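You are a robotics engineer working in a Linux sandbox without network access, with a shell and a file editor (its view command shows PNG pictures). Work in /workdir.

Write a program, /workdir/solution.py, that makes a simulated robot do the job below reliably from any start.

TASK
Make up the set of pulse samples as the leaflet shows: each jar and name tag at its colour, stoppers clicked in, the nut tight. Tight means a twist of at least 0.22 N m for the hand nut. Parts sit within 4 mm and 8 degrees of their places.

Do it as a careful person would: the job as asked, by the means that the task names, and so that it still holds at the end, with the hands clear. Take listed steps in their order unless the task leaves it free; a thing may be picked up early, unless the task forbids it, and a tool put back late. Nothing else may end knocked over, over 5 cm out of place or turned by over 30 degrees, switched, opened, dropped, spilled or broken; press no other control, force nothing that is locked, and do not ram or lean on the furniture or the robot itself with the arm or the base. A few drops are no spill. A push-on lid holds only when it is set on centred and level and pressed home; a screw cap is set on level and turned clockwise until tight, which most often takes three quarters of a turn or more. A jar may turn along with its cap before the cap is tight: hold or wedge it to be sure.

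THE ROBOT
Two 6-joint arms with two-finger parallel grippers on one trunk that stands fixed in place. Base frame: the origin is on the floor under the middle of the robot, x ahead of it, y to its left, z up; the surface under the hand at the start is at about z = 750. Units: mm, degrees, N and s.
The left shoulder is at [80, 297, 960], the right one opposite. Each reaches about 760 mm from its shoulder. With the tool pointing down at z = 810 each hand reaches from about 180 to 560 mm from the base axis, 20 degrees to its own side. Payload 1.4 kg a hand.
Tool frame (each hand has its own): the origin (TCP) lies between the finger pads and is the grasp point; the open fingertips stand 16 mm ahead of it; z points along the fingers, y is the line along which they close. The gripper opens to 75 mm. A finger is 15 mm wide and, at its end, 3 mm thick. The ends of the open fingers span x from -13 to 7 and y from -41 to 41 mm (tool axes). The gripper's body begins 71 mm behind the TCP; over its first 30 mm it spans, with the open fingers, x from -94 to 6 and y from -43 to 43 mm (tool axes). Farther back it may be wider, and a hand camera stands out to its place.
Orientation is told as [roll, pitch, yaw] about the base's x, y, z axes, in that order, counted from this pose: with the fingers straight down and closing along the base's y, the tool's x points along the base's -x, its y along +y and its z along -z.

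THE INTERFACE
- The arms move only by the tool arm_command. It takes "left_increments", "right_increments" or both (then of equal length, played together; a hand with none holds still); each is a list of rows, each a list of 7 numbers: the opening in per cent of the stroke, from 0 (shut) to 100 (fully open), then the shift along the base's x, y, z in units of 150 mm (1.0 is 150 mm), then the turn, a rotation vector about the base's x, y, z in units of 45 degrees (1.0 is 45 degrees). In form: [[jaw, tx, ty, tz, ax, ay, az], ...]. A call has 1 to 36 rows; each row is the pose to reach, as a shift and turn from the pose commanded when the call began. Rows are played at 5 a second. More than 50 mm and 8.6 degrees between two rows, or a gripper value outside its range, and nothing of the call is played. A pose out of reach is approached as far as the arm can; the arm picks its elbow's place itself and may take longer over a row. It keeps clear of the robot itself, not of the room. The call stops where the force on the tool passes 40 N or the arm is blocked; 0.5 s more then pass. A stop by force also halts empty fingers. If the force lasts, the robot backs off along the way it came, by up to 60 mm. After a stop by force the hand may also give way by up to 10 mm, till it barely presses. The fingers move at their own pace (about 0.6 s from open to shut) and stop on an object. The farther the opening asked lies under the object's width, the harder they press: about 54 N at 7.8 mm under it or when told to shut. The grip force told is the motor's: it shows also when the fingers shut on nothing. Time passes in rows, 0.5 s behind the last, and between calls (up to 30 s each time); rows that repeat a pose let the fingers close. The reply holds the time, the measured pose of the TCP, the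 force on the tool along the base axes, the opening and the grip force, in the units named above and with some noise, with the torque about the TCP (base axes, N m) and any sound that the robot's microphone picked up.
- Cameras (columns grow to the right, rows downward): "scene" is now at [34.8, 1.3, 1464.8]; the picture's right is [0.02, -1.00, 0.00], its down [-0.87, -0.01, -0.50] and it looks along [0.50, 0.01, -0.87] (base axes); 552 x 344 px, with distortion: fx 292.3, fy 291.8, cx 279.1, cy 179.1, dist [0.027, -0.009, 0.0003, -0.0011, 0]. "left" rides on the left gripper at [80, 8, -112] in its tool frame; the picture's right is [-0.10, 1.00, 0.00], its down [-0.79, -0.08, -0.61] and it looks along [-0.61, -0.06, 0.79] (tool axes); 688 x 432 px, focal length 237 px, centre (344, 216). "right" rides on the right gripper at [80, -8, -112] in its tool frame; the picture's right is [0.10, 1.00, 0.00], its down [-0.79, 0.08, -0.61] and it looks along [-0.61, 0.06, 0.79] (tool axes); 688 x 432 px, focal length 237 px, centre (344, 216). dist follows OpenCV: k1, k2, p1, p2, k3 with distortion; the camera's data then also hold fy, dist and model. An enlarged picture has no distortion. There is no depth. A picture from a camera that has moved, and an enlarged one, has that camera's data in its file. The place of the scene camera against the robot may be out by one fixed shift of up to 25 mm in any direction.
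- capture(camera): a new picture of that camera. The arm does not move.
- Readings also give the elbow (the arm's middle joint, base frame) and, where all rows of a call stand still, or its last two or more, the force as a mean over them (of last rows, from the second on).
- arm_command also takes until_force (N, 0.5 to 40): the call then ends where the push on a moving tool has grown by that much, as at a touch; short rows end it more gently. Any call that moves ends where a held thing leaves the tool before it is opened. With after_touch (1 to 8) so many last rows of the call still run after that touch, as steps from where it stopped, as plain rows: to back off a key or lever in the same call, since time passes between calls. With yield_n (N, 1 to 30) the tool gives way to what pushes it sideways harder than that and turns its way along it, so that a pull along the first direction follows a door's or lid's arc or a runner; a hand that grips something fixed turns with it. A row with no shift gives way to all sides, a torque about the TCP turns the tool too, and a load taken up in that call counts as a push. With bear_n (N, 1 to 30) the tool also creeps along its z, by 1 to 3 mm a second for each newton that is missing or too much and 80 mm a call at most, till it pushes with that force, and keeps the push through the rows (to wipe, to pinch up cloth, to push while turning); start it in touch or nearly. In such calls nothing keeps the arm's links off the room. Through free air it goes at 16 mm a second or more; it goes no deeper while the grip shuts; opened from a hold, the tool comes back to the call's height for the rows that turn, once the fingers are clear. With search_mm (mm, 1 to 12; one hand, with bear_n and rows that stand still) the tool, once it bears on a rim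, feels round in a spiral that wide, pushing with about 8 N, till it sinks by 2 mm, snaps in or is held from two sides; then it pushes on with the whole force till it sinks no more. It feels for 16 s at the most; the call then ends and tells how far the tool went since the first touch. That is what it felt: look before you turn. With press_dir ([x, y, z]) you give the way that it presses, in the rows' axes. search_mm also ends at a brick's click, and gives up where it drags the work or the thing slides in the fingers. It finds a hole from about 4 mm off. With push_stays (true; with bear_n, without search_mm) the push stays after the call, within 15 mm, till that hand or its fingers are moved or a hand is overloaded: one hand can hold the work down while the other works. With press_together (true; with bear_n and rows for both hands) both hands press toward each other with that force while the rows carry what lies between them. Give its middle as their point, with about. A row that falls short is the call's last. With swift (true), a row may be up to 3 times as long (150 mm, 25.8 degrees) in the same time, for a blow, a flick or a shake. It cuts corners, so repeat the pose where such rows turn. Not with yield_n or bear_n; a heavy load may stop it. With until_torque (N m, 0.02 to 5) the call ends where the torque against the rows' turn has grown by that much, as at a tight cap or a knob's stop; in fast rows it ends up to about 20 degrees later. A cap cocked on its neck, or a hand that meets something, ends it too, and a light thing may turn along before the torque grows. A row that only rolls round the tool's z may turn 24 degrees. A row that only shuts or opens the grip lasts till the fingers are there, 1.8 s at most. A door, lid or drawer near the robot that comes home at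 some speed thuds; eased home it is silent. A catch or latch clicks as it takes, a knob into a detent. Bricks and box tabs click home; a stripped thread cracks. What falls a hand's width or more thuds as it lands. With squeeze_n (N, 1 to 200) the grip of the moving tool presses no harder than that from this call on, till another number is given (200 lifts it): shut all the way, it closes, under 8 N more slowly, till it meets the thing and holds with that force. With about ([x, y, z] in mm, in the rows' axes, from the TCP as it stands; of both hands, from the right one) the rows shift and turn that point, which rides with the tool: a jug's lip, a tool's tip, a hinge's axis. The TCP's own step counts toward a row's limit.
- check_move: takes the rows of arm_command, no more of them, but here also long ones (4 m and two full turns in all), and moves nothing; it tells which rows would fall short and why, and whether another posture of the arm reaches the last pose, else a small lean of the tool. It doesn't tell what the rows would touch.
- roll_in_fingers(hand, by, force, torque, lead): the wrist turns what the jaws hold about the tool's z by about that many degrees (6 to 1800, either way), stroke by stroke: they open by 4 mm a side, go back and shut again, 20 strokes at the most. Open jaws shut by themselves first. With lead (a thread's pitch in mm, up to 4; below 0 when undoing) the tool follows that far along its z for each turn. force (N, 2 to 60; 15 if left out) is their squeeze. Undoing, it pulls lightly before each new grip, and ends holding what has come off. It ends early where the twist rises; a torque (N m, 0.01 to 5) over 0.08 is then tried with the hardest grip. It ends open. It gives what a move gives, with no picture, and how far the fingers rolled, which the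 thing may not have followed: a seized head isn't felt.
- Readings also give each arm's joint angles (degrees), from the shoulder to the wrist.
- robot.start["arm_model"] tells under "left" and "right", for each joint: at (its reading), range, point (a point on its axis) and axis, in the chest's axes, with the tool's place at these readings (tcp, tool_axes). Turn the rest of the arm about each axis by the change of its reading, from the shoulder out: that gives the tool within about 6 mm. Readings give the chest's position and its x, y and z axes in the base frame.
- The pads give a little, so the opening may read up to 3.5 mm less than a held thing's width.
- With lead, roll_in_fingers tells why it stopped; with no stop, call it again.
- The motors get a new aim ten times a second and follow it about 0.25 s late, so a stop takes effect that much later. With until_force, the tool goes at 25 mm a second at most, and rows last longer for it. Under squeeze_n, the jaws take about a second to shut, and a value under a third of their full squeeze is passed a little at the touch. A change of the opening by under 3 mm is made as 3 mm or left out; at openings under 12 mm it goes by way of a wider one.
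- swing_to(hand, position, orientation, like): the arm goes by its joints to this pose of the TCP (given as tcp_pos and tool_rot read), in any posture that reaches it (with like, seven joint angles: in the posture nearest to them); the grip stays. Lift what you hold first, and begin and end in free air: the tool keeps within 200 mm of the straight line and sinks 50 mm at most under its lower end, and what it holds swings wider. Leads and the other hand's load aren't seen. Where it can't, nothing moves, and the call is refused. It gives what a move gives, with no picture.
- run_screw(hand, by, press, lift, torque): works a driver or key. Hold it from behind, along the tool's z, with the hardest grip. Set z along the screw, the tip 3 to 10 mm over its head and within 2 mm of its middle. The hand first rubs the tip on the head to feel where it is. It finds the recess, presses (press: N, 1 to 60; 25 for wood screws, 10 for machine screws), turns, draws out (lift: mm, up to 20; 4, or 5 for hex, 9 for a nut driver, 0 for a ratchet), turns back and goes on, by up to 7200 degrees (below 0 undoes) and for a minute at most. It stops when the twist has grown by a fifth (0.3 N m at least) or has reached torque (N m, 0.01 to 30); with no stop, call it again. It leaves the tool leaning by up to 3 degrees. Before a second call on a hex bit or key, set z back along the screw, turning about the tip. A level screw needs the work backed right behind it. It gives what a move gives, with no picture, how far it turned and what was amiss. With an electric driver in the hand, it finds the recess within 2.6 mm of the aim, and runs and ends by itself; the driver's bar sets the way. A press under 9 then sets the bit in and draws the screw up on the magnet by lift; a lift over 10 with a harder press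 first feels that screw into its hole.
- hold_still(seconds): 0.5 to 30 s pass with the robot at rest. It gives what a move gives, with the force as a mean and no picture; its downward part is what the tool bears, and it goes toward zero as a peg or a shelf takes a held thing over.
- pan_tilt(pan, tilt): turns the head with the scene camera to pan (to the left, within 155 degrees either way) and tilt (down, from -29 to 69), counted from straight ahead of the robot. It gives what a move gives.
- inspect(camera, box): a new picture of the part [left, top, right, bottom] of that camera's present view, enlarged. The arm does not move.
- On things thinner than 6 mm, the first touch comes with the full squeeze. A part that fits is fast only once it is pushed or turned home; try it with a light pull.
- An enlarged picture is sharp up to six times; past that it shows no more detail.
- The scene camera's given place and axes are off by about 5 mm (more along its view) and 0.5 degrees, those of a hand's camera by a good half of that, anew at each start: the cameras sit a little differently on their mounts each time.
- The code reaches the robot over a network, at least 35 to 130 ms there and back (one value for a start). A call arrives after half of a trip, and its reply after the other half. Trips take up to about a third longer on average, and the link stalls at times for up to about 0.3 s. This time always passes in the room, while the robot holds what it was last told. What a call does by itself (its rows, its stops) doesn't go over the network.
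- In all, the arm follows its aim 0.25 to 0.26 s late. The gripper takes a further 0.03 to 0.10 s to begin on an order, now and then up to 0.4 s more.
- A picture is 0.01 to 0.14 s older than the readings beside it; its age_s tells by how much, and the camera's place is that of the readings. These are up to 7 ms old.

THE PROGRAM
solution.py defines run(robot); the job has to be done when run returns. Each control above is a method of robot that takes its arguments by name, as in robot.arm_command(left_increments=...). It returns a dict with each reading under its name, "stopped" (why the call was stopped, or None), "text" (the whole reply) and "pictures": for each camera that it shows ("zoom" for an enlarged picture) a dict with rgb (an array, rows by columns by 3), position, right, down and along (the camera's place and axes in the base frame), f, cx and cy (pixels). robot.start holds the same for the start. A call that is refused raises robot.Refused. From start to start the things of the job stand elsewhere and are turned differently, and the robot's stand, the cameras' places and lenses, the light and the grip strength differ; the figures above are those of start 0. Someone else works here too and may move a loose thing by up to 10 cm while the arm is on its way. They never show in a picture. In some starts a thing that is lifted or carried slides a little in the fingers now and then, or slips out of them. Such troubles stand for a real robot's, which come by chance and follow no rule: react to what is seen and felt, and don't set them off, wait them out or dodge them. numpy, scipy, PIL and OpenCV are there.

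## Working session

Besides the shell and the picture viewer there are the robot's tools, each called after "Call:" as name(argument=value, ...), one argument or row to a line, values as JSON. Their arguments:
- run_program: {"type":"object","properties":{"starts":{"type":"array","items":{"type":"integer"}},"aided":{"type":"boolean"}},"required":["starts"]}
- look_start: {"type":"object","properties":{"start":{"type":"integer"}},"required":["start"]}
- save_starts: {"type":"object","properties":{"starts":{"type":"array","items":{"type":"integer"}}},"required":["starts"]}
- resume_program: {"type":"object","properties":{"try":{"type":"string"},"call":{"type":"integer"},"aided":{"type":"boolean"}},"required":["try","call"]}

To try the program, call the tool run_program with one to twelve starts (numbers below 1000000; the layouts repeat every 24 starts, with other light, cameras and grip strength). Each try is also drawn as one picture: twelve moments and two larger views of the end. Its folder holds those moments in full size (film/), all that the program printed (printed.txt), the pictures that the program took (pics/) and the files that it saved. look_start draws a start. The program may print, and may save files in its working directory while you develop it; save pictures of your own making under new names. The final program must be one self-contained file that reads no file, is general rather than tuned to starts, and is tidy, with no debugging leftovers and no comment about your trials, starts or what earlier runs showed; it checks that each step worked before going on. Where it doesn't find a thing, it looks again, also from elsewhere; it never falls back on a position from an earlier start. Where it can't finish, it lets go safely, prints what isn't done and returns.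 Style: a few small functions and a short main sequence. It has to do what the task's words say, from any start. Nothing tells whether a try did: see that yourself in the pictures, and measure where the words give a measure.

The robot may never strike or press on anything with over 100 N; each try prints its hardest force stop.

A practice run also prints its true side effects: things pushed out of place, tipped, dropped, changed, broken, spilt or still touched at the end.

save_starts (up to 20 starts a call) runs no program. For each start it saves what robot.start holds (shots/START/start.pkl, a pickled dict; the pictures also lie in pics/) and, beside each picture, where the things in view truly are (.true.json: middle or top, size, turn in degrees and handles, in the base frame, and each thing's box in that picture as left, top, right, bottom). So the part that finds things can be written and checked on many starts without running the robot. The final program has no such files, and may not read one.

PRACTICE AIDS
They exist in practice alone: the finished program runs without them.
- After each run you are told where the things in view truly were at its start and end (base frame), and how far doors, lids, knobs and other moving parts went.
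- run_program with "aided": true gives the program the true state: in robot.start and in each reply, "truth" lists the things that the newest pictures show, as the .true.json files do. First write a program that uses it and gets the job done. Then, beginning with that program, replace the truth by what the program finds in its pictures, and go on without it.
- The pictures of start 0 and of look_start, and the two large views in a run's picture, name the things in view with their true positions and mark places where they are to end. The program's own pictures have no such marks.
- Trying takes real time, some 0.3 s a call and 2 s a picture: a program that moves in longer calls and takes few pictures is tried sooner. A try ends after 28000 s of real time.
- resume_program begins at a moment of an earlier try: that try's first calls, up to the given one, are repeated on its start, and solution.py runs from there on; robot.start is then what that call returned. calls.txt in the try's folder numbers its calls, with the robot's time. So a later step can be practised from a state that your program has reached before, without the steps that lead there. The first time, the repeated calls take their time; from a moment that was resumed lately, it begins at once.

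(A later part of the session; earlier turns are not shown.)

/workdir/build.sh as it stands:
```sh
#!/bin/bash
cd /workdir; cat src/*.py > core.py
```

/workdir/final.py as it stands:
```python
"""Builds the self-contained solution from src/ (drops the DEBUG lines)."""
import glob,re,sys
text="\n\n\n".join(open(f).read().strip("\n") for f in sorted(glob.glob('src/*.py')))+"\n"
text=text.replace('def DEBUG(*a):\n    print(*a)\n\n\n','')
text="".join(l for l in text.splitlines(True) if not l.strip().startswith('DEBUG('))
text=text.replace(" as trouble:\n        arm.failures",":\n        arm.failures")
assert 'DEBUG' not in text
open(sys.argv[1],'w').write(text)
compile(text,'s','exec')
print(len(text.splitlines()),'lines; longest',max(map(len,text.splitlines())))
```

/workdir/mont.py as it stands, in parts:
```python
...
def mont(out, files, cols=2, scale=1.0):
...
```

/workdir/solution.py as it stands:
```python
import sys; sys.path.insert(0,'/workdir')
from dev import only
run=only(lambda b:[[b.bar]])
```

```bash
cd /workdir; cat src/b_z_parts.py src/f_plan.py src/h_nut.py src/i_main.py
```

```text
# ---------------------------------------------------------------- the parts

class Part:
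    """A part of the set. Its class tells its shape, how it is held and how it is fitted."""

    round, zoom, aim_zoom, weight = True, 2.8, 2.0, 0.0
    leeway, slack, fussy, stand_off, steady, creep, plain = 1.8, 2, 2, (0, 0, 0), True, 0.5, 0.55
    roughly = (0,)  # turns (degrees) to try when looking for it

    def __init__(self, name, colour, home):
        self.name, self.colour, self.home = name, colour, home
        self.pose, self.fallen, self.done = None, None, False

    def outline(self, eye, close, held):
        return turned_outline(self.profile, eye, close)

    def solids(self, where):
        return [solid(where, 0, 0, radius, top) for radius, top in self.tiers]

    def grip(self, tilt, heading=0.0, lean=0.0, along=0.0):
        """The tool's pose in the part's frame, with the pads on the part and the fingertips over its ledge."""
        turn = pose(turn=(0, -lean * DEG, 0)) @ pointing((0, 0, 0), heading * DEG, tilt * DEG) @ at(z=-PAD)
        tips = apply(turn, [(x, side * (self.width / 2 + self.play), 16) for x in (-7, 6) for side in (1, -1)])
        return at(0, along, max(self.waist, self.ledge + 1.7 - tips[:, 2].min())) @ turn

    def grips(self, side):
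        """The ways to hold it, each after its cost."""
        return [(abs(tilt - 15) ** 1.5 / 12, self.grip(tilt))
                for tilt in (15, 10, 20, 5, 25, 0, 30, 35, 40, 44, 48, 52, 55)]

    def underside(self):
        """Points round its foot."""
        _, _, _, half_x, half_y, radius, _ = self.solids(np.eye(4))[0]
        return np.array([(x, y, 0) for x in (-half_x - radius, 0, half_x + radius)
                         for y in np.linspace(-1, 1, int(half_y) // 10 + 3) * (half_y + radius)])

    def stand(self, where):
        """What it is kept on, as obstacles."""
        return []

    def find(self, view, guess, reach):
        """Its pose, standing within reach of a guess, and a score for how clear it is; by its colour from afar."""
        poses = around(guess, span(reach, 2), span(reach, 2), turns=[(0, 0, turn * DEG) for turn in self.roughly])
        face, pixel = view.face(self.colour), view.scale(guess[:3, 3])
        where, _ = best_of(view, self.outline(apply(inverse(guess), view.eye), False, False), poses, face)
        outline = self.outline(apply(inverse(where), view.eye), False, False)
        spread = (5, 5, 0.03, 0.02, 0.02, 0.01 if self.round else 5)
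        where, _, _ = fit(view, outline, where, spread, (2 + 1.5 * pixel, 2 + 0.6 * pixel, 2), face)
        return where, best_of(view, outline, where[None], face)[1]

    def locate(self, view, guess, spread, poses, held=False):
        """Its pose in a close view, fitted from the likeliest of these poses, and the share of its edges that show."""
        score = scores(view, self.outline(apply(inverse(guess), view.eye), True, held), poses)
        pixel, found = view.scale(guess[:3, 3]), []
        corners = poses @ np.transpose([(0, self.width / 2, 0, 1), (0, -self.width / 2, self.height, 1)])
        places = view.pixels(corners.transpose(0, 2, 1)[..., :3])
        while len(found) < 10 and score.max() > -1:
            start = poses[score.argmax()]
            score[np.linalg.norm(places - places[score.argmax()], axis=2).max(1) < 1.3 * pixel] = -1
            outline = self.outline(apply(inverse(start), view.eye), True, held)
            where, share, _ = fit(view, outline, guess, spread, (2 + 1.2 * pixel, 2 + 0.6 * pixel, 3, 2.5), start=start)
            drift = gap(np.eye(4), inverse(guess) @ where) / np.repeat([1, DEG], 3) / spread
            found.append((share + 0.5 * scores(view, outline, where[None])[0] - 0.004 * drift @ drift, where, share))
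        return max(found, key=lambda entry: entry[0])[1:]

    def spot(self, view, guess, reach):
        """Its pose and score in a close view, where it stands upright within reach of a guess."""
        turns = [(0, 0, turn * DEG / 2) for turn in self.roughly]
        poses = around(guess, span(reach, 2), span(reach, 2), span(4, 2), turns)
        return self.locate(view, guess, (8, 8, 1, 0.1, 0.1, 0.01 if self.round else 8), poses)


class Jar(Part):
    tiers, width, height, foot = ((22.5, 50), (18, 62)), 45, 62, 0
    rank, clear, room = 3, 0.28, 14
    waist, ledge, play, entry, weight, leeway = 35, 0, 7, 12, 0.8, 5

    def outline(self, eye, close, held):
        toward = np.arctan2(eye[1], eye[0]) / DEG
        rims = [arc((0, 0, height), 22.5, 36, toward - 72, toward + 72) for height in (29.5, 45.2)]
        rims[0][:, 2], rims[1][:, 2] = (0, 0, -1), (0, 0, 1)
        mouth = [arc((0, 0, 62), 18.25, 48), arc((0, 0, 62), 14.5, 40)] if close else []
        return np.concatenate([*rims, *mouth, flanks(22.5, 30.5, 44.4, eye), flanks(22.5, 31, 44, eye)])


class FallenJar(Part):
    """A jar on its side. Its own frame is level, in the middle of the band, with y toward the mouth."""

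    round, roughly = False, (-8, 0, 8)
    width, height, foot = 45, 22.5, 22.5
    clear, room = 0.35, 14
    waist, ledge, play, entry, weight, leeway = -2, -21, 7, 0, 0.8, 3
    lie = pose((0, -37.4, 0), (-90 * DEG, 0, 0))  # the jar's pose in this frame

    def __init__(self, jar):
        super().__init__("fallen " + jar.name, jar.colour, jar.home)
        self.jar = jar

    def outline(self, eye, close, held):
        edges = self.jar.outline(apply(inverse(self.lie), eye), False, held) @ self.lie[:3, :3].T
        return edges + [self.lie[:3, 3], (0, 0, 0), (0, 0, 0)]

    def solids(self, where):
        return [solid(where, 22.5, 38, 0, 22.5)]

    def underside(self):
        return np.concatenate([super().underside() + (0, 0, 22.5), super().underside() - (0, 0, 22.5)])

    def grips(self, side):
        return [(abs(lean) / 8 + abs(tilt) / 15, self.grip(tilt, heading, lean)) for lean in (0, 20, -20, 30, -30)
                for tilt in (0, 15, 30, -30, -35, -40) for heading in ((90,) if tilt < 0 else (90, -90))]

    def filling(self, view, where):
        """How surely the picture shows beans, and not the mat, where they would be at this pose."""
        spots = view.pixels(apply(where, [(x, y, z) for x in (-9, 0, 9) for y in (-30, -25) for z in (-12, 0, 12)]))
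        mat = np.median(view.sample(view.pixels(apply(where, arc((0, 0, -self.foot), 70, 36)[:, 0]))[None])[0], 0)
        return np.tanh(contrast(view.sample(spots[None]) - mat) / 0.25).mean()

    def find(self, view, guess, reach):
        found = [Part.find(self, view, guess @ at(yaw=yaw * DEG), reach) for yaw in range(0, 180, 20)]
        where, score = max(found, key=lambda entry: entry[1])
        return max(where, where @ at(yaw=np.pi), key=lambda way: self.filling(view, way)), score


class Stopper(Part):
    profile = ((13.2, 0.5), (13.9, 1.6), (13.9, 9), (18.25, 9), (18.25, 12.5), (10.9, 12.8), (10.9, 26.8), (8.1, 29.6))
    tiers, width, height, foot = ((18.5, 13), (10.8, 30)), 21.6, 30, 0
    rank, clear, room, plain = 2, 0.55, 10, 0.33
    waist, ledge, play, entry, slack = 22, 13.5, 7, 9, 3.5


class Nut(Part):
    profile = ((9, 0), (9, 5.6), (17.65, 5.6), (17.65, 14.6), (16.85, 15.7))
    tiers, width, height, foot = ((17.5, 16),), 35, 16, 0
    rank, clear, room = 4, 0.35, 10
    waist, ledge, play, entry, slack, fussy = 10.5, 1.5, 7, 10, 4, 10

    def outline(self, eye, close, held):
        edges = turned_outline(self.profile, eye, close)
        if not close:
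            return edges
        return np.concatenate([edges[edges[:, 0, 2] != 14.6], arc((0, 0, 15.7), 4.2, 36, outward=-1)])


class Tag(Part):
    round, roughly = False, (-8, 0, 8)
    width, height, foot = 44, 36, 4
    rank, clear, room = 1, 0.5, 1
    waist, ledge, play, entry, leeway, steady, creep = 27, 14, 5, 12, 3, False, 1.3

    def outline(self, eye, close, held):
        edges = block_outline((-2.5, -21.4, 0.7 if held else 14), (2.5, 21.4, 35.3), eye, 1, close and not held)
        return edges if held else edges[edges[:, 0, 2] > 14.1]

    def solids(self, where):
        return [solid(where, 2.5, 22, 0, 36)]

    def stand(self, where):
        return [solid(where, 20, 33, 0, 13)]


class Bar(Part):
    round, roughly, zoom, aim_zoom = False, (-1, 0, 1), 1.2, 1.1
    width, height, foot = 40, 10, 14
    rank, clear, room = 0, 0.4, 0
    waist, ledge, play, entry, weight, leeway, fussy, stand_off = 3.5, -13.4, 5, 28, 1.0, 1, 1, (55, 0, 6)

    def outline(self, eye, close, held):
        holes = [arc((0, y, 10), 13.4, 24, outward=-1) for y in POCKET_Y.values()]
        return np.concatenate([block_outline((-20, -212, 0), (20, 212, 10), eye, 7, close), *holes,
                               arc((0, 0, 10), 4.9, 16, outward=-1)])

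    def solids(self, where):
        return [solid(where, 20, 212, 0, 10)]

    def grips(self, side):
        return sorted([(tilt ** 2 / 250 + lean / 8 + max(lean - 14, 0) * 1.5 + along / 15,
                        self.grip(tilt, -90 * side, lean, along * side))
                       for tilt in (10, 20, 30) for lean in (0, 8, 11, 14, 17, 20, 23)
                       for along in (0, 25, 50, 133, 149)], key=lambda entry: entry[0])

    def stand(self, where):
        return [solid(where @ at(y=y), 30, 7, 0, 6) for y in (-82, 82)]


# ---------------------------------------------------------------- planning

def gripper_points(opening):
    """Points on the outside of the fingers, the gripper's body and its camera, in the tool's frame."""
    points = [(x, side * (opening / 2 + thickness), z) for z in np.linspace(-60, 16, 20) for side in (1, -1)
              for x in np.linspace(max(finger_back(z), -94), 6, int((6 - finger_back(z)) / 9) + 2)
              for thickness in (0, finger_thickness(z))]
    points += [(x, y, -62) for x in np.linspace(-94, 6, 9) for y in np.linspace(-45, 45, 9)]
    points += [(x, y, z) for x in (-94, 8) for y in np.linspace(-45, 45, 7) for z in (-85, -110, -135)]
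    points += [(x, y, z) for x, z in ((25, -122), (45, -120), (68, -117), (80, -110), (91, -103), (106, -123))
               for y in (-22, -8, 8, 22)]
    return np.array(points)


def strain(arm, tool):
    """How awkward a pose is for the arm; infinite where it, or the air over it, is out of reach."""
    joints, short = arm.solve(tool)
    if short > 0.1 or (np.minimum(joints - arm.limits[:, 0], arm.limits[:, 1] - joints) < 2 * DEG).any():
        return np.inf
    above, short = arm.solve(raised(tool, max(25, 865 - tool[2, 3])), joints)
    elbow = min(joints[2], above[2] + 10 * DEG) / DEG
    if short > 0.1 or elbow < 22:
        return np.inf
    repeats = sum(np.abs(gap(tool, failed) / np.repeat([15, 12 * DEG], 3)).max() < 1 for failed in arm.failures)
    return max(45 - elbow, 0) ** 2 / 80 + (joints[5] / DEG / 60) ** 2 + 6 * repeats


def crowding(solids, points):
    """The cost of how near these points come to the obstacles and the table; infinite if they touch."""
    room = np.r_[distances(solids, points).min(0), points[:, 2].min() - TABLE + 0.5]
    return np.inf if room.min() < 1 else (np.maximum(8 - room, 0) ** 2).sum() / 5


def stance(arm, part, grip, where, solids, points):
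    """The cost of holding a part at a pose, and that pose; a round part that stands is turned as suits best."""
    best, free = (np.inf, where), part.round or where[2, 2] < 0.5
    near = solids[distances(solids, np.array([[*where[:2, 3], 0]]))[0] < 200]
    near = near if len(near) else solids[:1]
    facing = arm.heading(where[:3, 3]) - yaw_of(where @ grip @ DOWN)
    sightline = np.linspace(arm.mount[:3, 3], (0, 0, PAD), 14)[:-2]
    for turn in (0, 15, -15, 30, -30, 45, -45, 60, -60, 80, -80, 100, -100) if free else (0,):
        turned = moved(where, np.r_[np.zeros(5), free * (facing + turn * DEG)])
        cost = crowding(near, apply(turned @ grip, points))
        cost += 3 * (distances(near, apply(turned @ grip, sightline)).min() < 0)
        if cost + (turn / 70) ** 2 < best[0]:
            best = min(best, (cost + strain(arm, turned @ grip), turned), key=lambda entry: entry[0])
    return best


def best_carry(bench, part, start, goal, limit=np.inf):
    """The cheapest way to take a part from one pose to another: (cost, arm, grip, start, goal), or None."""
    solids, points, best = bench.solids(part), gripper_points(part.width + 2 * part.play), None
    for arm in bench.arms:
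        for cost, grip in part.grips(arm.side):
            cost, ends = cost * (part.fussy if bench.on_tray(goal) else 1), []
            for where in (goal, start):
                if cost < limit:
                    more, turned = stance(arm, part, grip, where, solids, points)
                    cost, ends = cost + more, [turned] + ends
            if cost < limit:
                limit, best = cost, (cost, arm, grip, *ends)
    return best


def free_spot(bench, x, y):
    """The roomy place on the table that is nearest to a point."""
    spots = table_grid(TABLE, 4.0)[bench.free(60)]
    return at(*spots[np.linalg.norm(spots[:, :2] - (x, y), axis=1).argmin()])


def rests(bench, part):
    """Places where a part may be set down between two holds."""
    if isinstance(part, Tag):
        slots = [bench.tray @ tag.home for tag in bench.tags]
        return [slot for slot in slots if distances(bench.solids(), raised(slot, 20)[None, :3, 3]).min() > 3]
    if isinstance(part, FallenJar):
        spot = free_spot(bench, 350, np.copysign(350, part.pose[1, 3]))
        return [spot @ at(z=part.foot, yaw=yaw * DEG) for yaw in range(0, 360, 30)]
    return [free_spot(bench, 300, 0), free_spot(bench, 330, np.clip(part.pose[1, 3], -150, 150))] if part.round else []


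def plan(bench, part):
    """The next carry for a part: to its place or, where that is awkward, to a rest on the way; None if there is none.

    The place for a fallen jar is one on the table, upright.
    """
    goal = bench.tray @ part.home
    if isinstance(part, FallenJar):
        goal = free_spot(bench, 480, np.copysign(430, part.pose[1, 3])) @ inverse(part.lie)
    best = best_carry(bench, part, part.pose, goal)
    limit = best[0] - RELAY_COST if best else np.inf
    for rest in rests(bench, part) if limit > 0 else []:
        if np.linalg.norm(gap(rest, part.pose)[:2]) > 50 and np.linalg.norm(gap(rest, goal)[:3]) > 5:
            first = best_carry(bench, part, part.pose, rest, limit)
            second = first and best_carry(bench, part, rest, goal, limit - first[0])
            if second:
                limit, best = first[0] + second[0], first
    return best and best[1:]


# ---------------------------------------------------------------- tightening

def sweep(arm, grip, where):
    """The headings, in clockwise order, from which an arm can hold the nut on its post."""
    headings = arm.heading(where[:3, 3]) + np.radians(range(90, -91, -10))
    return [heading for heading in headings if strain(arm, at(*where[:3, 3], heading) @ grip) < 9]


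def wind(arm, grip, where, heading, step, **options):
    """Takes the tool round the upright axis of a pose to a heading, by step degrees a row."""
    first, path, joints = yaw_of(arm.tool() @ inverse(grip)), [], arm.joints
    for turn in np.linspace(first, heading, int(abs(heading - first) / (step * DEG)) + 2)[1:]:
        joints = arm.solve(at(*where[:3, 3], turn) @ grip, joints)[0]
        path.append(joints)
    return arm.follow(path, **options)


def wring(arm, grip, where, first):
    """Turns on in small steps from a heading; True once the wrist reads a twist well over the one asked for."""
    for heading in first - np.radians(range(6, 60, 3)):
        twist = wind(arm, grip, where, heading, 1, free=False)[arm.name + "_wrist_torque"][2]
        DEBUG('   wring', round((first - heading) / DEG), twist)
        if twist > 2.3 * TIGHT:
            return True
    return False


def run_down(bench, arm, grip, first, last):
    """Turns the nut stroke by stroke; True once it sits on the bar and is tight."""
    nut, resisted, tight = bench.nut, False, False
    where = take_hold(bench, arm, nut, grip, at(*nut.pose[:3, 3], first))
    for _ in range(int(3600 * DEG / (first - last)) + 4):
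        if resisted:
            tight, resisted = wring(arm, grip, where, first), False
        else:
            resisted = wind(arm, grip, raised(where, -1), last, 8, free=False, until_torque=1.5 * TIGHT)["stopped"]
        where = raised(where, PITCH * (yaw_of(arm.tool() @ inverse(grip)) - first) / (360 * DEG))
        DEBUG('   stroke', round(yaw_of(arm.tool() @ inverse(grip)) / DEG), [0], gap(where, arm.tool() @ inverse(grip))[:3])
        arm.open_to(nut.width + 2 * nut.play)
        wind(arm, grip, raised(where, 1), first, 8)
        view = close_up(bench, arm, apply(where, (0, 0, nut.height / 2)), nut.zoom, nut)
        seen, share = nut.locate(view, where, (0.5, 0.5, 3, 1, 1, 0.01), around(where, zs=span(4, 1)))
        if share > 0.5:
            where = raised(where, 0.6 * gap(where, seen)[2])
        nut.home = at(z=where[2, 3] - TRAY_TOP)
        DEBUG('   height', where[2, 3] - TRAY_TOP - BAR_TOP)
        if tight:
            return where[2, 3] < TRAY_TOP + BAR_TOP + 3
        shut(arm, nut)
    return False


def tighten(bench):
    """Screws the nut down with the arm that can turn it farthest."""
    grip = bench.nut.grip(15)
    arm, headings = max(((arm, sweep(arm, grip, bench.nut.pose)) for arm in bench.arms), key=lambda entry: len(entry[1]))
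    if len(headings) < 4:
        raise Trouble("no hand can turn the nut")
    try:
        if not run_down(bench, arm, grip, headings[0], headings[-1]):
            raise Trouble("the nut does not get tight")
    finally:
        let_go(arm, bench.nut)


# ---------------------------------------------------------------- the job

def prepare(bench):
    """Finds the tray and the parts, and calibrates both arms."""
    bench.survey()
    tray = bench.tray
    for arm in bench.arms:
        calibrate(arm, tray)
    bench.survey()
    if np.linalg.norm(gap(tray, bench.tray)[:3]) > 4:
        raise Trouble("the tray has been moved")


def line_up(bench, parts):
    """The parts still to be fitted, round ones the nearest first; the stoppers, all alike, are dealt out in that order."""
    def remoteness(where):
        return np.inf if where is None else min(np.linalg.norm(where[:2, 3] - arm.points[0, :2]) for arm in bench.arms)

    todo = [part for part in parts if not part.done]
    if parts is bench.stoppers:
        for part, where in zip(todo[::-1], sorted((part.pose for part in todo), key=remoteness)):
            part.pose = where
    return sorted(todo, key=lambda part: remoteness(part.pose) if part.round else 0)


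def fit_next(bench, parts):
    """Fits the first of these parts that a hand can get at, by way of rests where need be."""
    if bench.lost():
        bench.look_around()
    for part in line_up(bench, parts):
        for _ in range(5):
            thing = part.fallen or part
            way = thing.pose is not None and plan(bench, thing)
            if not way:
                break
            carry(bench, thing, *way)
            if part.done:
                return
    raise Trouble("not found or not in reach: " + ", ".join(part.name for part in parts if not part.done))


def persist(bench, step, *arguments):
    """Does a step; after a failure it looks over the bench anew and tries again."""
    for attempt in range(6):
        try:
            if attempt:
                bench.survey()
            return step(bench, *arguments)
        except (Trouble, bench.robot.Refused) as trouble:
            print("Setback:", trouble)
            DEBUG("SETBACK", trouble)
    raise Trouble("too many setbacks")


def assemble(bench):
    for parts in (bench.jars, bench.stoppers, bench.tags, [bench.bar], [bench.nut]):
        while not all(part.done for part in parts):
            persist(bench, fit_next, parts)
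    persist(bench, tighten)


def run(robot):
    bench = Bench(robot)
    try:
        persist(bench, prepare)
        assemble(bench)
    except Trouble:
        print("Not done:", ", ".join([part.name for part in bench.parts if not part.done] + ["tightening the nut"]))
    for arm in bench.arms:
        with suppress(Trouble, robot.Refused):
            arm.park()
```

```bash
cd /workdir; ./build.sh; python3 final.py solution.py; python3 -m pyflakes solution.py 2>/dev/null; grep -n "trouble" solution.py | grep -v Trouble\( ; cat dev.py | head -90; cat summ.py
```

```text
1579 lines; longest 123
1558:        except (Trouble, bench.robot.Refused) as trouble:
1559:            print("Setback:", trouble)
"""Dev harness: logs replies and draws every fit."""
import os,sys,pickle,time,cv2,numpy as np
import core
from core import *
from mont import mont
np.set_printoptions(precision=2,suppress=True,linewidth=200)
_f=[None]
def DEBUG(*a):
    if _f[0] is None: _f[0]=open('log.txt','w')
    print(*a,file=_f[0],flush=True)
core.DEBUG=DEBUG
LOG=[]; SHOTS=[]; FITS=[]; N=[0]
class Spy:
    def __init__(s,r): s.r=r; s.start=r.start; s.Refused=r.Refused; s.truth=None
    def __getattr__(s,n):
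        f=getattr(s.r,n)
        def g(**k):
            N[0]+=1
            rep=f(**k)
            LOG.append((N[0],n,k,{a:b for a,b in rep.items() if a not in('pictures','truth')}))
            if rep.get('truth'): s.truth=rep['truth']
            t=rep.get('text','')
            snd=[l for l in t.splitlines() if 'sound' in l.lower() or 'heard' in l.lower()]
            if rep.get('stopped') or snd: DEBUG(f'   [{N[0]}] {n} stopped={rep.get("stopped")} {snd}')
            return rep
        return g
def overlay(v,p,w,held,text,size=300):
    mm={'Jar':44,'Stopper':28,'Nut':28,'Tag':34,'Bar':110,'Post':22}.get(type(p).__name__,30)
    im=v.lens['rgb'][...,::-1]
    c=v.pixels(apply(w,(0,0,p.height/2))); s=v.scale(w[:3,3]); k=size/(2*mm*s)
    M=np.array([[k,0,size/2-k*c[0]],[0,k,size/2-k*c[1]]]); o=cv2.warpAffine(im,M,(size,size),flags=cv2.INTER_CUBIC)
    o=np.clip(o*(220/max(np.percentile(o,99),60)),0,255).astype(np.uint8)
    px,n,seen=drawn(v,p.outline(apply(inverse(w),v.eye),True,held),w)
    for q,ok in zip(px*k+M[:,2],seen):
        if ok and np.abs(q).max()<2000: cv2.circle(o,tuple(int(round(x*8)) for x in q),5,(255,0,255),-1,cv2.LINE_AA,3)
    cv2.putText(o,text,(2,12),0,0.42,(0,255,255),1,cv2.LINE_AA); return o
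_locate=Part.locate
def locate(self,view,g,spread,poses,held=False):
    w,s=_locate(self,view,g,spread,poses,held)
    d=inverse(g)@w
    DEBUG(f'   [{N[0]}] {"held" if held else "see"} {self.name}: {s:.2f} d{d[:3,3]} r{rotvec(d)/DEG}')
    SHOTS.append(overlay(view,self,w,held,f'{N[0]} {s:.2f} {d[:3,3].round(1)}'))
    lens={a:b for a,b in view.lens.items() if a!='rgb'}
    FITS.append(dict(n=N[0],cls=type(self).__name__,colour=self.colour,lens=lens,png=cv2.imencode('.png',view.lens['rgb'])[1],camera=view.camera,tool=view.tool,opening=view.opening,
                     balance=(view.image-log_colour(view.lens)).mean((0,1)),guess=g,where=w,held=held,score=s,spread=spread))
    return w,s
Part.locate=locate
def finish(bench=None):
    for i in range(0,len(SHOTS),24): mont(f'fits{i//24}.png',SHOTS[i:i+24],6,1)
    pickle.dump((LOG,FITS),open('log.pkl','wb'))
def guarded(job):
    def run(robot):
        robot=Spy(robot); t=time.time()
        try: job(robot)
        finally: finish(); print(f'real {time.time()-t:.0f}s calls {N[0]}')
    return run

def checkpoint(b, **extra):
    """Pickles the bench at the present call."""
    r=b.robot; holders=[b,b.head,*b.arms]
    for h in holders: h.robot=None
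    start=dict(r.start); start.pop('truth',None)
    start['pictures']={k:{**v,'rgb':np.broadcast_to(np.uint8(0),v['rgb'].shape[:2])[...,None][:,:,:0]} for k,v in start['pictures'].items()}
    os.makedirs('ck',exist_ok=True); pickle.dump((b,start,extra),open(f'ck/{N[0]}.pkl','wb'))
    for h in holders: h.robot=r
def restore(robot, path):
    b,start,extra=pickle.load(open(path,'rb'))
    N[0]=int(os.path.basename(path).split('.')[0]); robot.start=start
    for h in [b,b.head,*b.arms]: h.robot=robot
    return b,extra

_persist=core.persist
def persist(bench,step,*a):
    r=_persist(bench,step,*a); checkpoint(bench); DEBUG(f'CHECKPOINT {N[0]} t={LOG[-1][3].get("time")}'); return r
core.persist=persist
def last_look(robot,bench=None):
    robot.inspect(camera='scene',box=[170,110,382,242])
@guarded
def full(robot):
    core.run(robot); last_look(robot)
def resumed(path):
    @guarded
    def run(robot):
        b,_=restore(robot,path)
        try: core.assemble(b)
        except Trouble as e: print('gave up',e)
        for a in b.arms: a.park()
        last_look(robot)
    return run

"""One line per carry from a run's log."""
import sys,re
for d in sys.argv[1:]:
    print('==',d); cur=None; out=[]
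    for l in open(d+'/log.txt'):
        l=l.rstrip()
        m=re.match(r'(\S.*) (left|right) tilt (\d+) \[(.*)\] -> \[(.*)\]',l)
        if m:
            g=m[5].split(); s=m[4].split()
            cur=[f"{m[1].replace('stopper of the','stop').replace(' name','')[:16]:16s} {m[2][0].upper()}{m[3]:2s} {float(s[0]):4.0f},{float(s[1]):4.0f}"+('>rest' if float(g[2])<751 else '     ')]; out.append(cur); continue
        if cur is None: continue
        m=re.search(r'(see|held) (.*): ([\d.]+) d\[(.*?)\] r\[(.*?)\]',l)
        if m:
            dd=[float(x) for x in m[4].split()]; n=sum(x*x for x in dd)**.5; r=max(abs(float(x)) for x in m[5].split())
            cur.append(f"{m[1][0]}{m[3][1:] if m[3][0]=='0' else '1.0'}"+(f'({n:.0f})' if n>3 else '')+(f'<{r:.0f}>' if r>2.5 else ''))
        elif 'at grip' in l: cur.append('G%.1f'%float(l.split('[')[1].strip(']').split()[2]))
        elif '   tray' in l: cur.append('T'+l.split()[-1])
        elif 'sunk' in l: cur.append('S')
        elif 'rocked' in l: cur.append('r')
        elif 'lowered' in l: cur.append('L%.0f'%float(l.split('[')[1].strip(']').split()[2]))
        elif 'pressed' in l: cur.append('P'+l.split()[1])
        elif 'rests' in l: cur.append('=%s'%','.join('%.0f'%float(x) for x in l.split('[')[1].strip(']').split()))
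        elif 'stroke' in l: cur.append('|%s:%s'%(l.split()[1],l.split(']')[0].split()[-1]))
        elif 'height' in l: cur.append('z%.1f'%float(l.split()[1]))
        elif 'SETBACK' in l or 'FAILED' in l: cur.append('!!'+l[:70])
        elif 'stopped=' in l and 'None' not in l: cur.append('!STOP'+l.split('hand):')[-1][:25])
        elif 'search' in l: cur.append('?'+l.strip()[7:])
        elif 'CHECKPOINT' in l: cur.append('#'+l.split()[1])
    for c in out: print(' '.join(c))
```

Call:
run_program(
  starts=[132,147,137,126],
)

```text
start 132: the program ran to its end; ended at 1407 s after 592 calls; force stops 0; side effects: none; picture: runs/032_start132/film.png
truly, at the start (base frame, mm): black sample jar middle [575.0, 236.0, 781.0], turned 173.0 degrees; black name tag middle [550.0, -16.0, 772.0], turned -88.0 degrees; red sample jar middle [411.0, 202.0, 781.0], turned 174.0 degrees; red name tag middle [549.0, -243.0, 772.0], turned -92.0 degrees; green sample jar middle [485.0, 250.0, 781.0], turned 167.0 degrees; green name tag middle [548.0, 50.0, 772.0], turned -88.0 degrees; yellow sample jar middle [443.0, 326.0, 781.0], turned -84.0 degrees; yellow name tag middle [546.0, 116.0, 772.0], turned -88.0 degrees; white sample jar middle [311.0, 187.0, 781.0], turned 116.0 degrees; white name tag middle [555.0, -111.0, 772.0], turned -92.0 degrees; orange sample jar middle [267.0, 376.0, 781.0], turned 31.0 degrees; orange name tag middle [552.0, -177.0, 772.0], turned -92.0 degrees; keeper bar middle [620.0, -74.0, 769.0], turned -89.0 degrees; small stopper middle [211.0, -382.0, 765.0], turned 69.0 degrees; small stopper middle [302.0, -479.0, 765.0], turned -46.0 degrees; small stopper middle [342.0, -354.0, 765.0], turned -29.0 degrees
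truly, at the end (base frame, mm): black sample jar middle [459.0, 111.0, 789.0], turned 108.0 degrees; black name tag middle [414.0, 112.0, 776.0], turned -90.0 degrees; red sample jar middle [459.0, 45.0, 789.0], turned 159.0 degrees; red name tag middle [415.0, 46.0, 776.0], turned -90.0 degrees; green sample jar middle [460.0, -21.0, 789.0], turned 106.0 degrees; green name tag middle [415.0, -20.0, 776.0], turned -90.0 degrees; yellow sample jar middle [459.0, -120.0, 789.0], turned -168.0 degrees; yellow name tag middle [414.0, -120.0, 776.0], turned -90.0 degrees; white sample jar middle [461.0, -185.0, 789.0], turned 99.0 degrees; white name tag middle [414.0, -186.0, 776.0], turned -91.0 degrees; orange sample jar middle [459.0, -252.0, 789.0], turned -118.0 degrees; orange name tag middle [414.0, -252.0, 776.0], turned -90.0 degrees; keeper bar middle [460.0, -71.0, 829.0], turned -90.0 degrees; small stopper middle [459.0, -252.0, 826.0], turned 60.0 degrees; small stopper middle [459.0, -120.0, 826.0], turned 30.0 degrees; small stopper middle [461.0, -185.0, 826.0], turned -2.0 degrees
Setback: the stopper of the orange jar is not where it was
Setback: the stopper of the orange jar is not where it was

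start 147: the program ran to its end; ended at 1434 s after 583 calls; force stops 0; side effects: none; picture: runs/032_start147/film.png
truly, at the start (base frame, mm): black sample jar middle [504.0, 417.0, 781.0], turned 171.0 degrees; black name tag middle [556.0, 69.0, 772.0], turned -84.0 degrees; red sample jar middle [297.0, 254.0, 781.0], turned 33.0 degrees; red name tag middle [542.0, -185.0, 772.0], turned -91.0 degrees; green sample jar middle [480.0, 343.0, 781.0], turned -167.0 degrees; green name tag middle [550.0, 135.0, 772.0], turned -84.0 degrees; yellow sample jar middle [615.0, 443.0, 781.0], turned -89.0 degrees; yellow name tag middle [543.0, 200.0, 772.0], turned -84.0 degrees; white sample jar middle [391.0, 414.0, 781.0], turned -23.0 degrees; white name tag middle [545.0, -53.0, 772.0], turned -91.0 degrees; orange sample jar middle [302.0, 422.0, 781.0], turned 147.0 degrees; orange name tag middle [544.0, -119.0, 772.0], turned -91.0 degrees; keeper bar middle [654.0, 24.0, 769.0], turned -92.0 degrees; small stopper middle [401.0, -238.0, 765.0], turned 10.0 degrees; small stopper middle [403.0, -422.0, 765.0], turned -85.0 degrees; small stopper middle [485.0, -330.0, 765.0], turned 67.0 degrees
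truly, at the end (base frame, mm): black sample jar middle [460.0, 214.0, 789.0], turned 83.0 degrees; black name tag middle [414.0, 212.0, 776.0], turned -90.0 degrees; red sample jar middle [461.0, 147.0, 789.0], turned 53.0 degrees; red name tag middle [414.0, 146.0, 776.0], turned -90.0 degrees; green sample jar middle [461.0, 81.0, 789.0], turned 113.0 degrees; green name tag middle [414.0, 80.0, 776.0], turned -90.0 degrees; yellow sample jar middle [459.0, -20.0, 789.0], turned -173.0 degrees; yellow name tag middle [414.0, -19.0, 776.0], turned -90.0 degrees; white sample jar middle [460.0, -87.0, 789.0], turned -101.0 degrees; white name tag middle [414.0, -86.0, 776.0], turned -90.0 degrees; orange sample jar middle [460.0, -151.0, 789.0], turned 39.0 degrees; orange name tag middle [413.0, -152.0, 776.0], turned -90.0 degrees; keeper bar middle [460.0, 31.0, 829.0], turned -89.0 degrees; small stopper middle [460.0, -151.0, 826.0], turned 20.0 degrees; small stopper middle [460.0, -87.0, 826.0], turned -38.0 degrees; small stopper middle [459.0, -20.0, 826.0], turned 105.0 degrees

start 137: the program ran to its end; ended at 1375 s after 572 calls; force stops 0; side effects: none; picture: runs/032_start137/film.png
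truly, at the start (base frame, mm): black sample jar middle [540.0, 369.0, 781.0], turned -179.0 degrees; black name tag middle [554.0, 36.0, 772.0], turned -84.0 degrees; red sample jar middle [274.0, 146.0, 781.0], turned 158.0 degrees; red name tag middle [539.0, -239.0, 772.0], turned -90.0 degrees; green sample jar middle [536.0, 265.0, 781.0], turned -69.0 degrees; green name tag middle [546.0, 102.0, 772.0], turned -84.0 degrees; yellow sample jar middle [380.0, 498.0, 781.0], turned 140.0 degrees; yellow name tag middle [539.0, 167.0, 772.0], turned -84.0 degrees; white sample jar middle [362.0, 291.0, 781.0], turned -168.0 degrees; white name tag middle [538.0, -107.0, 772.0], turned -90.0 degrees; orange sample jar middle [389.0, 418.0, 781.0], turned -76.0 degrees; orange name tag middle [539.0, -173.0, 772.0], turned -90.0 degrees; keeper bar middle [652.0, 6.0, 769.0], turned -94.0 degrees; small stopper middle [377.0, -309.0, 765.0], turned -37.0 degrees; small stopper middle [321.0, -432.0, 765.0], turned 179.0 degrees; small stopper middle [447.0, -350.0, 765.0], turned 85.0 degrees
truly, at the end (base frame, mm): black sample jar middle [461.0, 162.0, 789.0], turned 169.0 degrees; black name tag middle [414.0, 162.0, 776.0], turned -90.0 degrees; red sample jar middle [461.0, 95.0, 789.0], turned -178.0 degrees; red name tag middle [415.0, 96.0, 776.0], turned -90.0 degrees; green sample jar middle [461.0, 30.0, 789.0], turned -146.0 degrees; green name tag middle [415.0, 30.0, 776.0], turned -90.0 degrees; yellow sample jar middle [461.0, -71.0, 789.0], turned 51.0 degrees; yellow name tag middle [415.0, -71.0, 776.0], turned -90.0 degrees; white sample jar middle [460.0, -136.0, 789.0], turned 145.0 degrees; white name tag middle [415.0, -136.0,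 776.0], turned -90.0 degrees; orange sample jar middle [459.0, -203.0, 789.0], turned 176.0 degrees; orange name tag middle [415.0, -202.0, 776.0], turned -90.0 degrees; keeper bar middle [461.0, -20.0, 829.0], turned -90.0 degrees; small stopper middle [460.0, -136.0, 826.0], turned -13.0 degrees; small stopper middle [459.0, -203.0, 826.0], turned -142.0 degrees; small stopper middle [461.0, -71.0, 826.0], turned 121.0 degrees

start 126: the program ran to its end; ended at 1459 s after 602 calls; force stops 0; side effects: none; picture: runs/032_start126/film.png
truly, at the start (base frame, mm): black sample jar middle [534.0, 375.0, 781.0], turned -5.0 degrees; black name tag middle [547.0, 91.0, 772.0], turned -93.0 degrees; red sample jar middle [301.0, 219.0, 781.0], turned -96.0 degrees; red name tag middle [556.0, -177.0, 772.0], turned -91.0 degrees; green sample jar middle [464.0, 323.0, 781.0], turned -76.0 degrees; green name tag middle [551.0, 157.0, 772.0], turned -93.0 degrees; yellow sample jar middle [648.0, 483.0, 781.0], turned 111.0 degrees; yellow name tag middle [555.0, 223.0, 772.0], turned -93.0 degrees; white sample jar middle [385.0, 318.0, 781.0], turned -30.0 degrees; white name tag middle [559.0, -45.0, 772.0], turned -91.0 degrees; orange sample jar middle [391.0, 494.0, 781.0], turned 162.0 degrees; orange name tag middle [557.0, -111.0, 772.0], turned -91.0 degrees; keeper bar middle [645.0, -9.0, 769.0], turned -93.0 degrees; small stopper middle [312.0, -299.0, 765.0], turned -76.0 degrees; small stopper middle [445.0, -523.0, 765.0], turned -112.0 degrees; small stopper middle [554.0, -282.0, 765.0], turned -125.0 degrees
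truly, at the end (base frame, mm): black sample jar middle [459.0, 212.0, 789.0], turned -86.0 degrees; black name tag middle [413.0, 211.0, 776.0], turned -90.0 degrees; red sample jar middle [459.0, 146.0, 789.0], turned -70.0 degrees; red name tag middle [413.0, 146.0, 776.0], turned -90.0 degrees; green sample jar middle [459.0, 78.0, 789.0], turned -153.0 degrees; green name tag middle [413.0, 80.0, 776.0], turned -90.0 degrees; yellow sample jar middle [458.0, -20.0, 789.0], turned 14.0 degrees; yellow name tag middle [413.0, -20.0, 776.0], turned -90.0 degrees; white sample jar middle [459.0, -87.0, 789.0], turned -76.0 degrees; white name tag middle [412.0, -86.0, 776.0], turned -90.0 degrees; orange sample jar middle [459.0, -152.0, 789.0], turned 34.0 degrees; orange name tag middle [413.0, -152.0, 776.0], turned -90.0 degrees; keeper bar middle [459.0, 30.0, 829.0], turned -89.0 degrees; small stopper middle [459.0, -152.0, 826.0], turned -12.0 degrees; small stopper middle [459.0, -87.0, 826.0], turned -52.0 degrees; small stopper middle [459.0, 78.0, 826.0], turned -83.0 degrees
```

View /workdir/runs/032_start132/film.png

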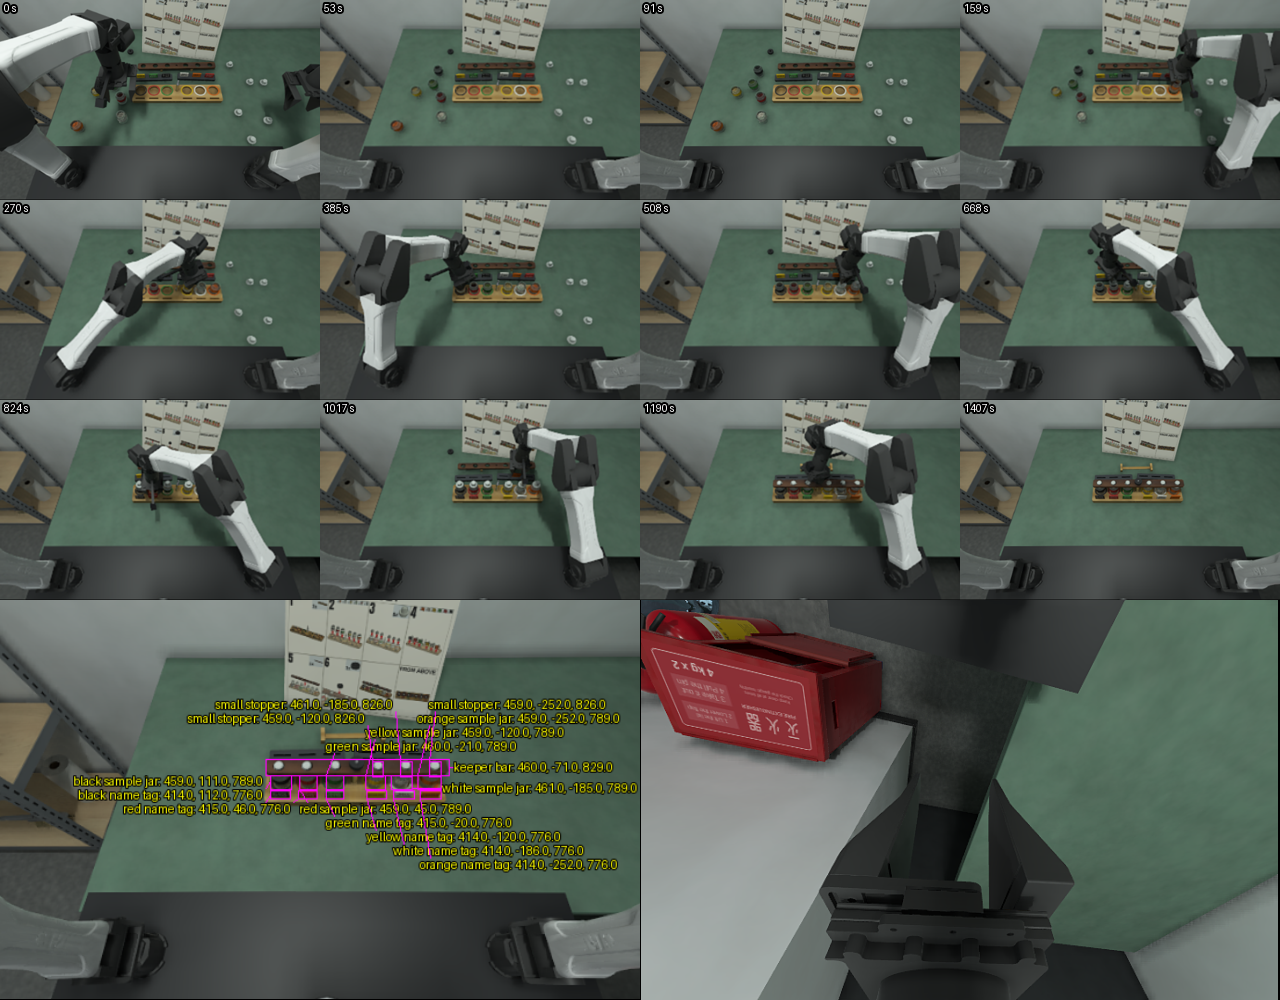

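```bash
cd /workdir; cp solution.py tmp/final_032.py; ls runs/032_start132 runs/032_start132/film; head -c 1500 runs/032_start132/calls.txt; echo; tail -n 12 runs/032_start132/calls.txt | cut -c1-300; cat runs/032_start132/printed.txt; ls runs/032_start132/pics | wc -l; df -h /workdir | tail -1
```

```text
runs/032_start132:
calls.txt
film
film.png
pics
printed.txt
solution.py

runs/032_start132/film:
00_0s.png
01_53s.png
02_91s.png
03_159s.png
04_270s.png
05_385s.png
06_508s.png
07_668s.png
08_824s.png
09_1017s.png
10_1190s.png
11_1407s.png
1 2.1 s swing_to
2 3.5 s swing_to
3 3.6 s capture
4 3.7 s inspect
5 3.9 s capture
6 4.1 s inspect
7 4.2 s inspect
8 4.3 s inspect
9 4.3 s inspect
10 4.4 s inspect
11 4.5 s inspect
12 16.3 s swing_to
13 17.6 s arm_command
14 17.7 s inspect
15 19.5 s arm_command
16 19.6 s capture
17 23.6 s arm_command
18 23.6 s capture
19 28.3 s arm_command
20 28.4 s capture
21 32.3 s arm_command
22 32.3 s capture
23 36.4 s arm_command
24 36.5 s capture
25 40.8 s arm_command
26 40.9 s capture
27 46.0 s arm_command
28 46.1 s capture
29 49.1 s arm_command
30 49.1 s capture
31 50.4 s arm_command
32 52.6 s swing_to
33 54.6 s swing_to
34 55.9 s arm_command
35 56.0 s inspect
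36 57.8 s arm_command
37 57.9 s capture
38 61.7 s arm_command
39 61.8 s capture
40 66.7 s arm_command
41 66.8 s capture
42 70.7 s arm_command
43 70.7 s capture
44 74.8 s arm_command
45 74.9 s capture
46 79.3 s arm_command
47 79.3 s capture
48 84.7 s arm_command
49 84.8 s capture
50 87.8 s arm_command
51 87.8 s capture
52 89.0 s arm_command
53 91.0 s swing_to
54 91.1 s capture
55 91.2 s inspect
56 91.3 s capture
57 91.4 s inspect
58 91.5 s inspect
59 91.5 s inspect
60 91.6 s inspect
61 91.7 s inspect
62 91.8 s inspect
63 103.9 s swing_to
64 107.1 s arm_command
65 107.1 s inspect
66 110.4 s arm_command
67 110.5 s inspect
68 112.0 s arm_command
69 113.8 s arm_command
70 121.6 s arm_command
71 121.7 s inspect
72 123.7 s arm_command
73 125.1 s arm_command
74 127.1 s arm_command
75 127.1 s inspect
76 129.2 s arm_command
77 131.5 s swin
581 1391.6 s arm_command
582 1393.6 s arm_command
583 1393.6 s inspect
584 1395.1 s arm_command
585 1397.7 s arm_command
586 1399.0 s arm_command
587 1400.6 s arm_command
588 1400.7 s inspect
589 1402.1 s arm_command
590 1403.5 s arm_command
591 1404.7 s arm_command
592 1406.8 s swing_to
Setback: the stopper of the orange jar is not where it was
Setback: the stopper of the orange jar is not where it was
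318
/dev/vda        252G  4.9G   77G   6% /
```

```bash
cd /workdir; awk '{print $1,$2,$4}' runs/032_start132/calls.txt | awk '$2>400 && $2<830' | grep -n -B3 -A3 swing_to | awk -F'[-:]' '{printf "%s | ", $2} END{print ""}' | cut -c1-3500; ls runs/032_start132/pics | sed -n 60,200p | grep png | tr '\n' ' '
```

```text
186 401.2 arm_command | 187 403.4 swing_to | 188 404.9 swing_to | 189 408.4 arm_command | 190 408.5 inspect | 191 410.0 arm_command | 192 411.8 arm_command | 193 413.4 arm_command | 194 414.9 swing_to | 195 414.9 capture | 196 415.1 inspect | 197 415.2 capture |  | 201 415.5 inspect | 202 415.6 inspect | 203 415.7 inspect | 204 422.8 swing_to | 205 426.2 arm_command | 206 426.3 inspect | 207 427.8 arm_command | 208 429.6 arm_command | 209 431.4 arm_command | 210 432.9 swing_to | 211 433.0 capture | 212 433.1 inspect | 213 433.2 capture |  | 217 433.5 inspect | 218 433.6 inspect | 219 433.7 inspect | 220 440.7 swing_to | 221 444.3 arm_command | 222 444.4 inspect | 223 446.9 arm_command | 
061_right.png 065_scene.png 066_zoom.png 067_scene.png 068_zoom.png 069_zoom.png 070_zoom.png 071_zoom.png 072_zoom.png 073_zoom.png 077_zoom.png 080_zoom.png 085_zoom.png 089_zoom.png 096_zoom.png 099_zoom.png 104_zoom.png 115_zoom.png 118_zoom.png 122_zoom.png 127_zoom.png 132_zoom.png 138_zoom.png 140_zoom.png 145_zoom.png 154_zoom.png 156_zoom.png 160_zoom.png 165_zoom.png 178_zoom.png 180_zoom.png 182_zoom.png 187_zoom.png 198_zoom.png 201_zoom.png 204_zoom.png 208_zoom.png 217_zoom.png 223_zoom.png 228_scene.png 229_zoom.png 230_scene.png 231_zoom.png 232_zoom.png 233_zoom.png 234_zoom.png 235_zoom.png 236_zoom.png 239_zoom.png 244_scene.png 245_zoom.png 246_scene.png 247_zoom.png 248_zoom.png 249_zoom.png 250_zoom.png 251_zoom.png 252_zoom.png 255_zoom.png 257_zoom.png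 262_zoom.png 274_zoom.png 276_zoom.png 280_zoom.png 291_zoom.png 293_zoom.png 298_zoom.png 313_zoom.png 317_zoom.png 322_zoom.png 336_zoom.png 
```

```bash
cd /workdir; cat mont.py; python3 -c "
from mont import mont
import cv2
d='runs/032_start132/pics/'
mont('tmp/v.png',[cv2.resize(cv2.imread(d+n),(516,324)) for n in ['223_zoom.png','239_zoom.png','255_zoom.png','257_zoom.png','233_zoom.png','230_scene.png']],3,1)"
```

```text
import sys, cv2, numpy as np
def mont(out, files, cols=2, scale=1.0):
    ims=[cv2.imread(f) if isinstance(f,str) else f for f in files]
    ims=[cv2.resize(i,None,fx=scale,fy=scale,interpolation=cv2.INTER_CUBIC if scale>1 else cv2.INTER_AREA) for i in ims]
    h=max(i.shape[0] for i in ims); w=max(i.shape[1] for i in ims)
    rows=(len(ims)+cols-1)//cols
    M=np.zeros((rows*h,cols*w,3),np.uint8)
    for k,i in enumerate(ims):
        M[k//cols*h:k//cols*h+i.shape[0],k%cols*w:k%cols*w+i.shape[1]]=i
    cv2.imwrite(out,M)
if __name__=='__main__':
    mont(sys.argv[1],sys.argv[4:],int(sys.argv[2]),float(sys.argv[3]))
```

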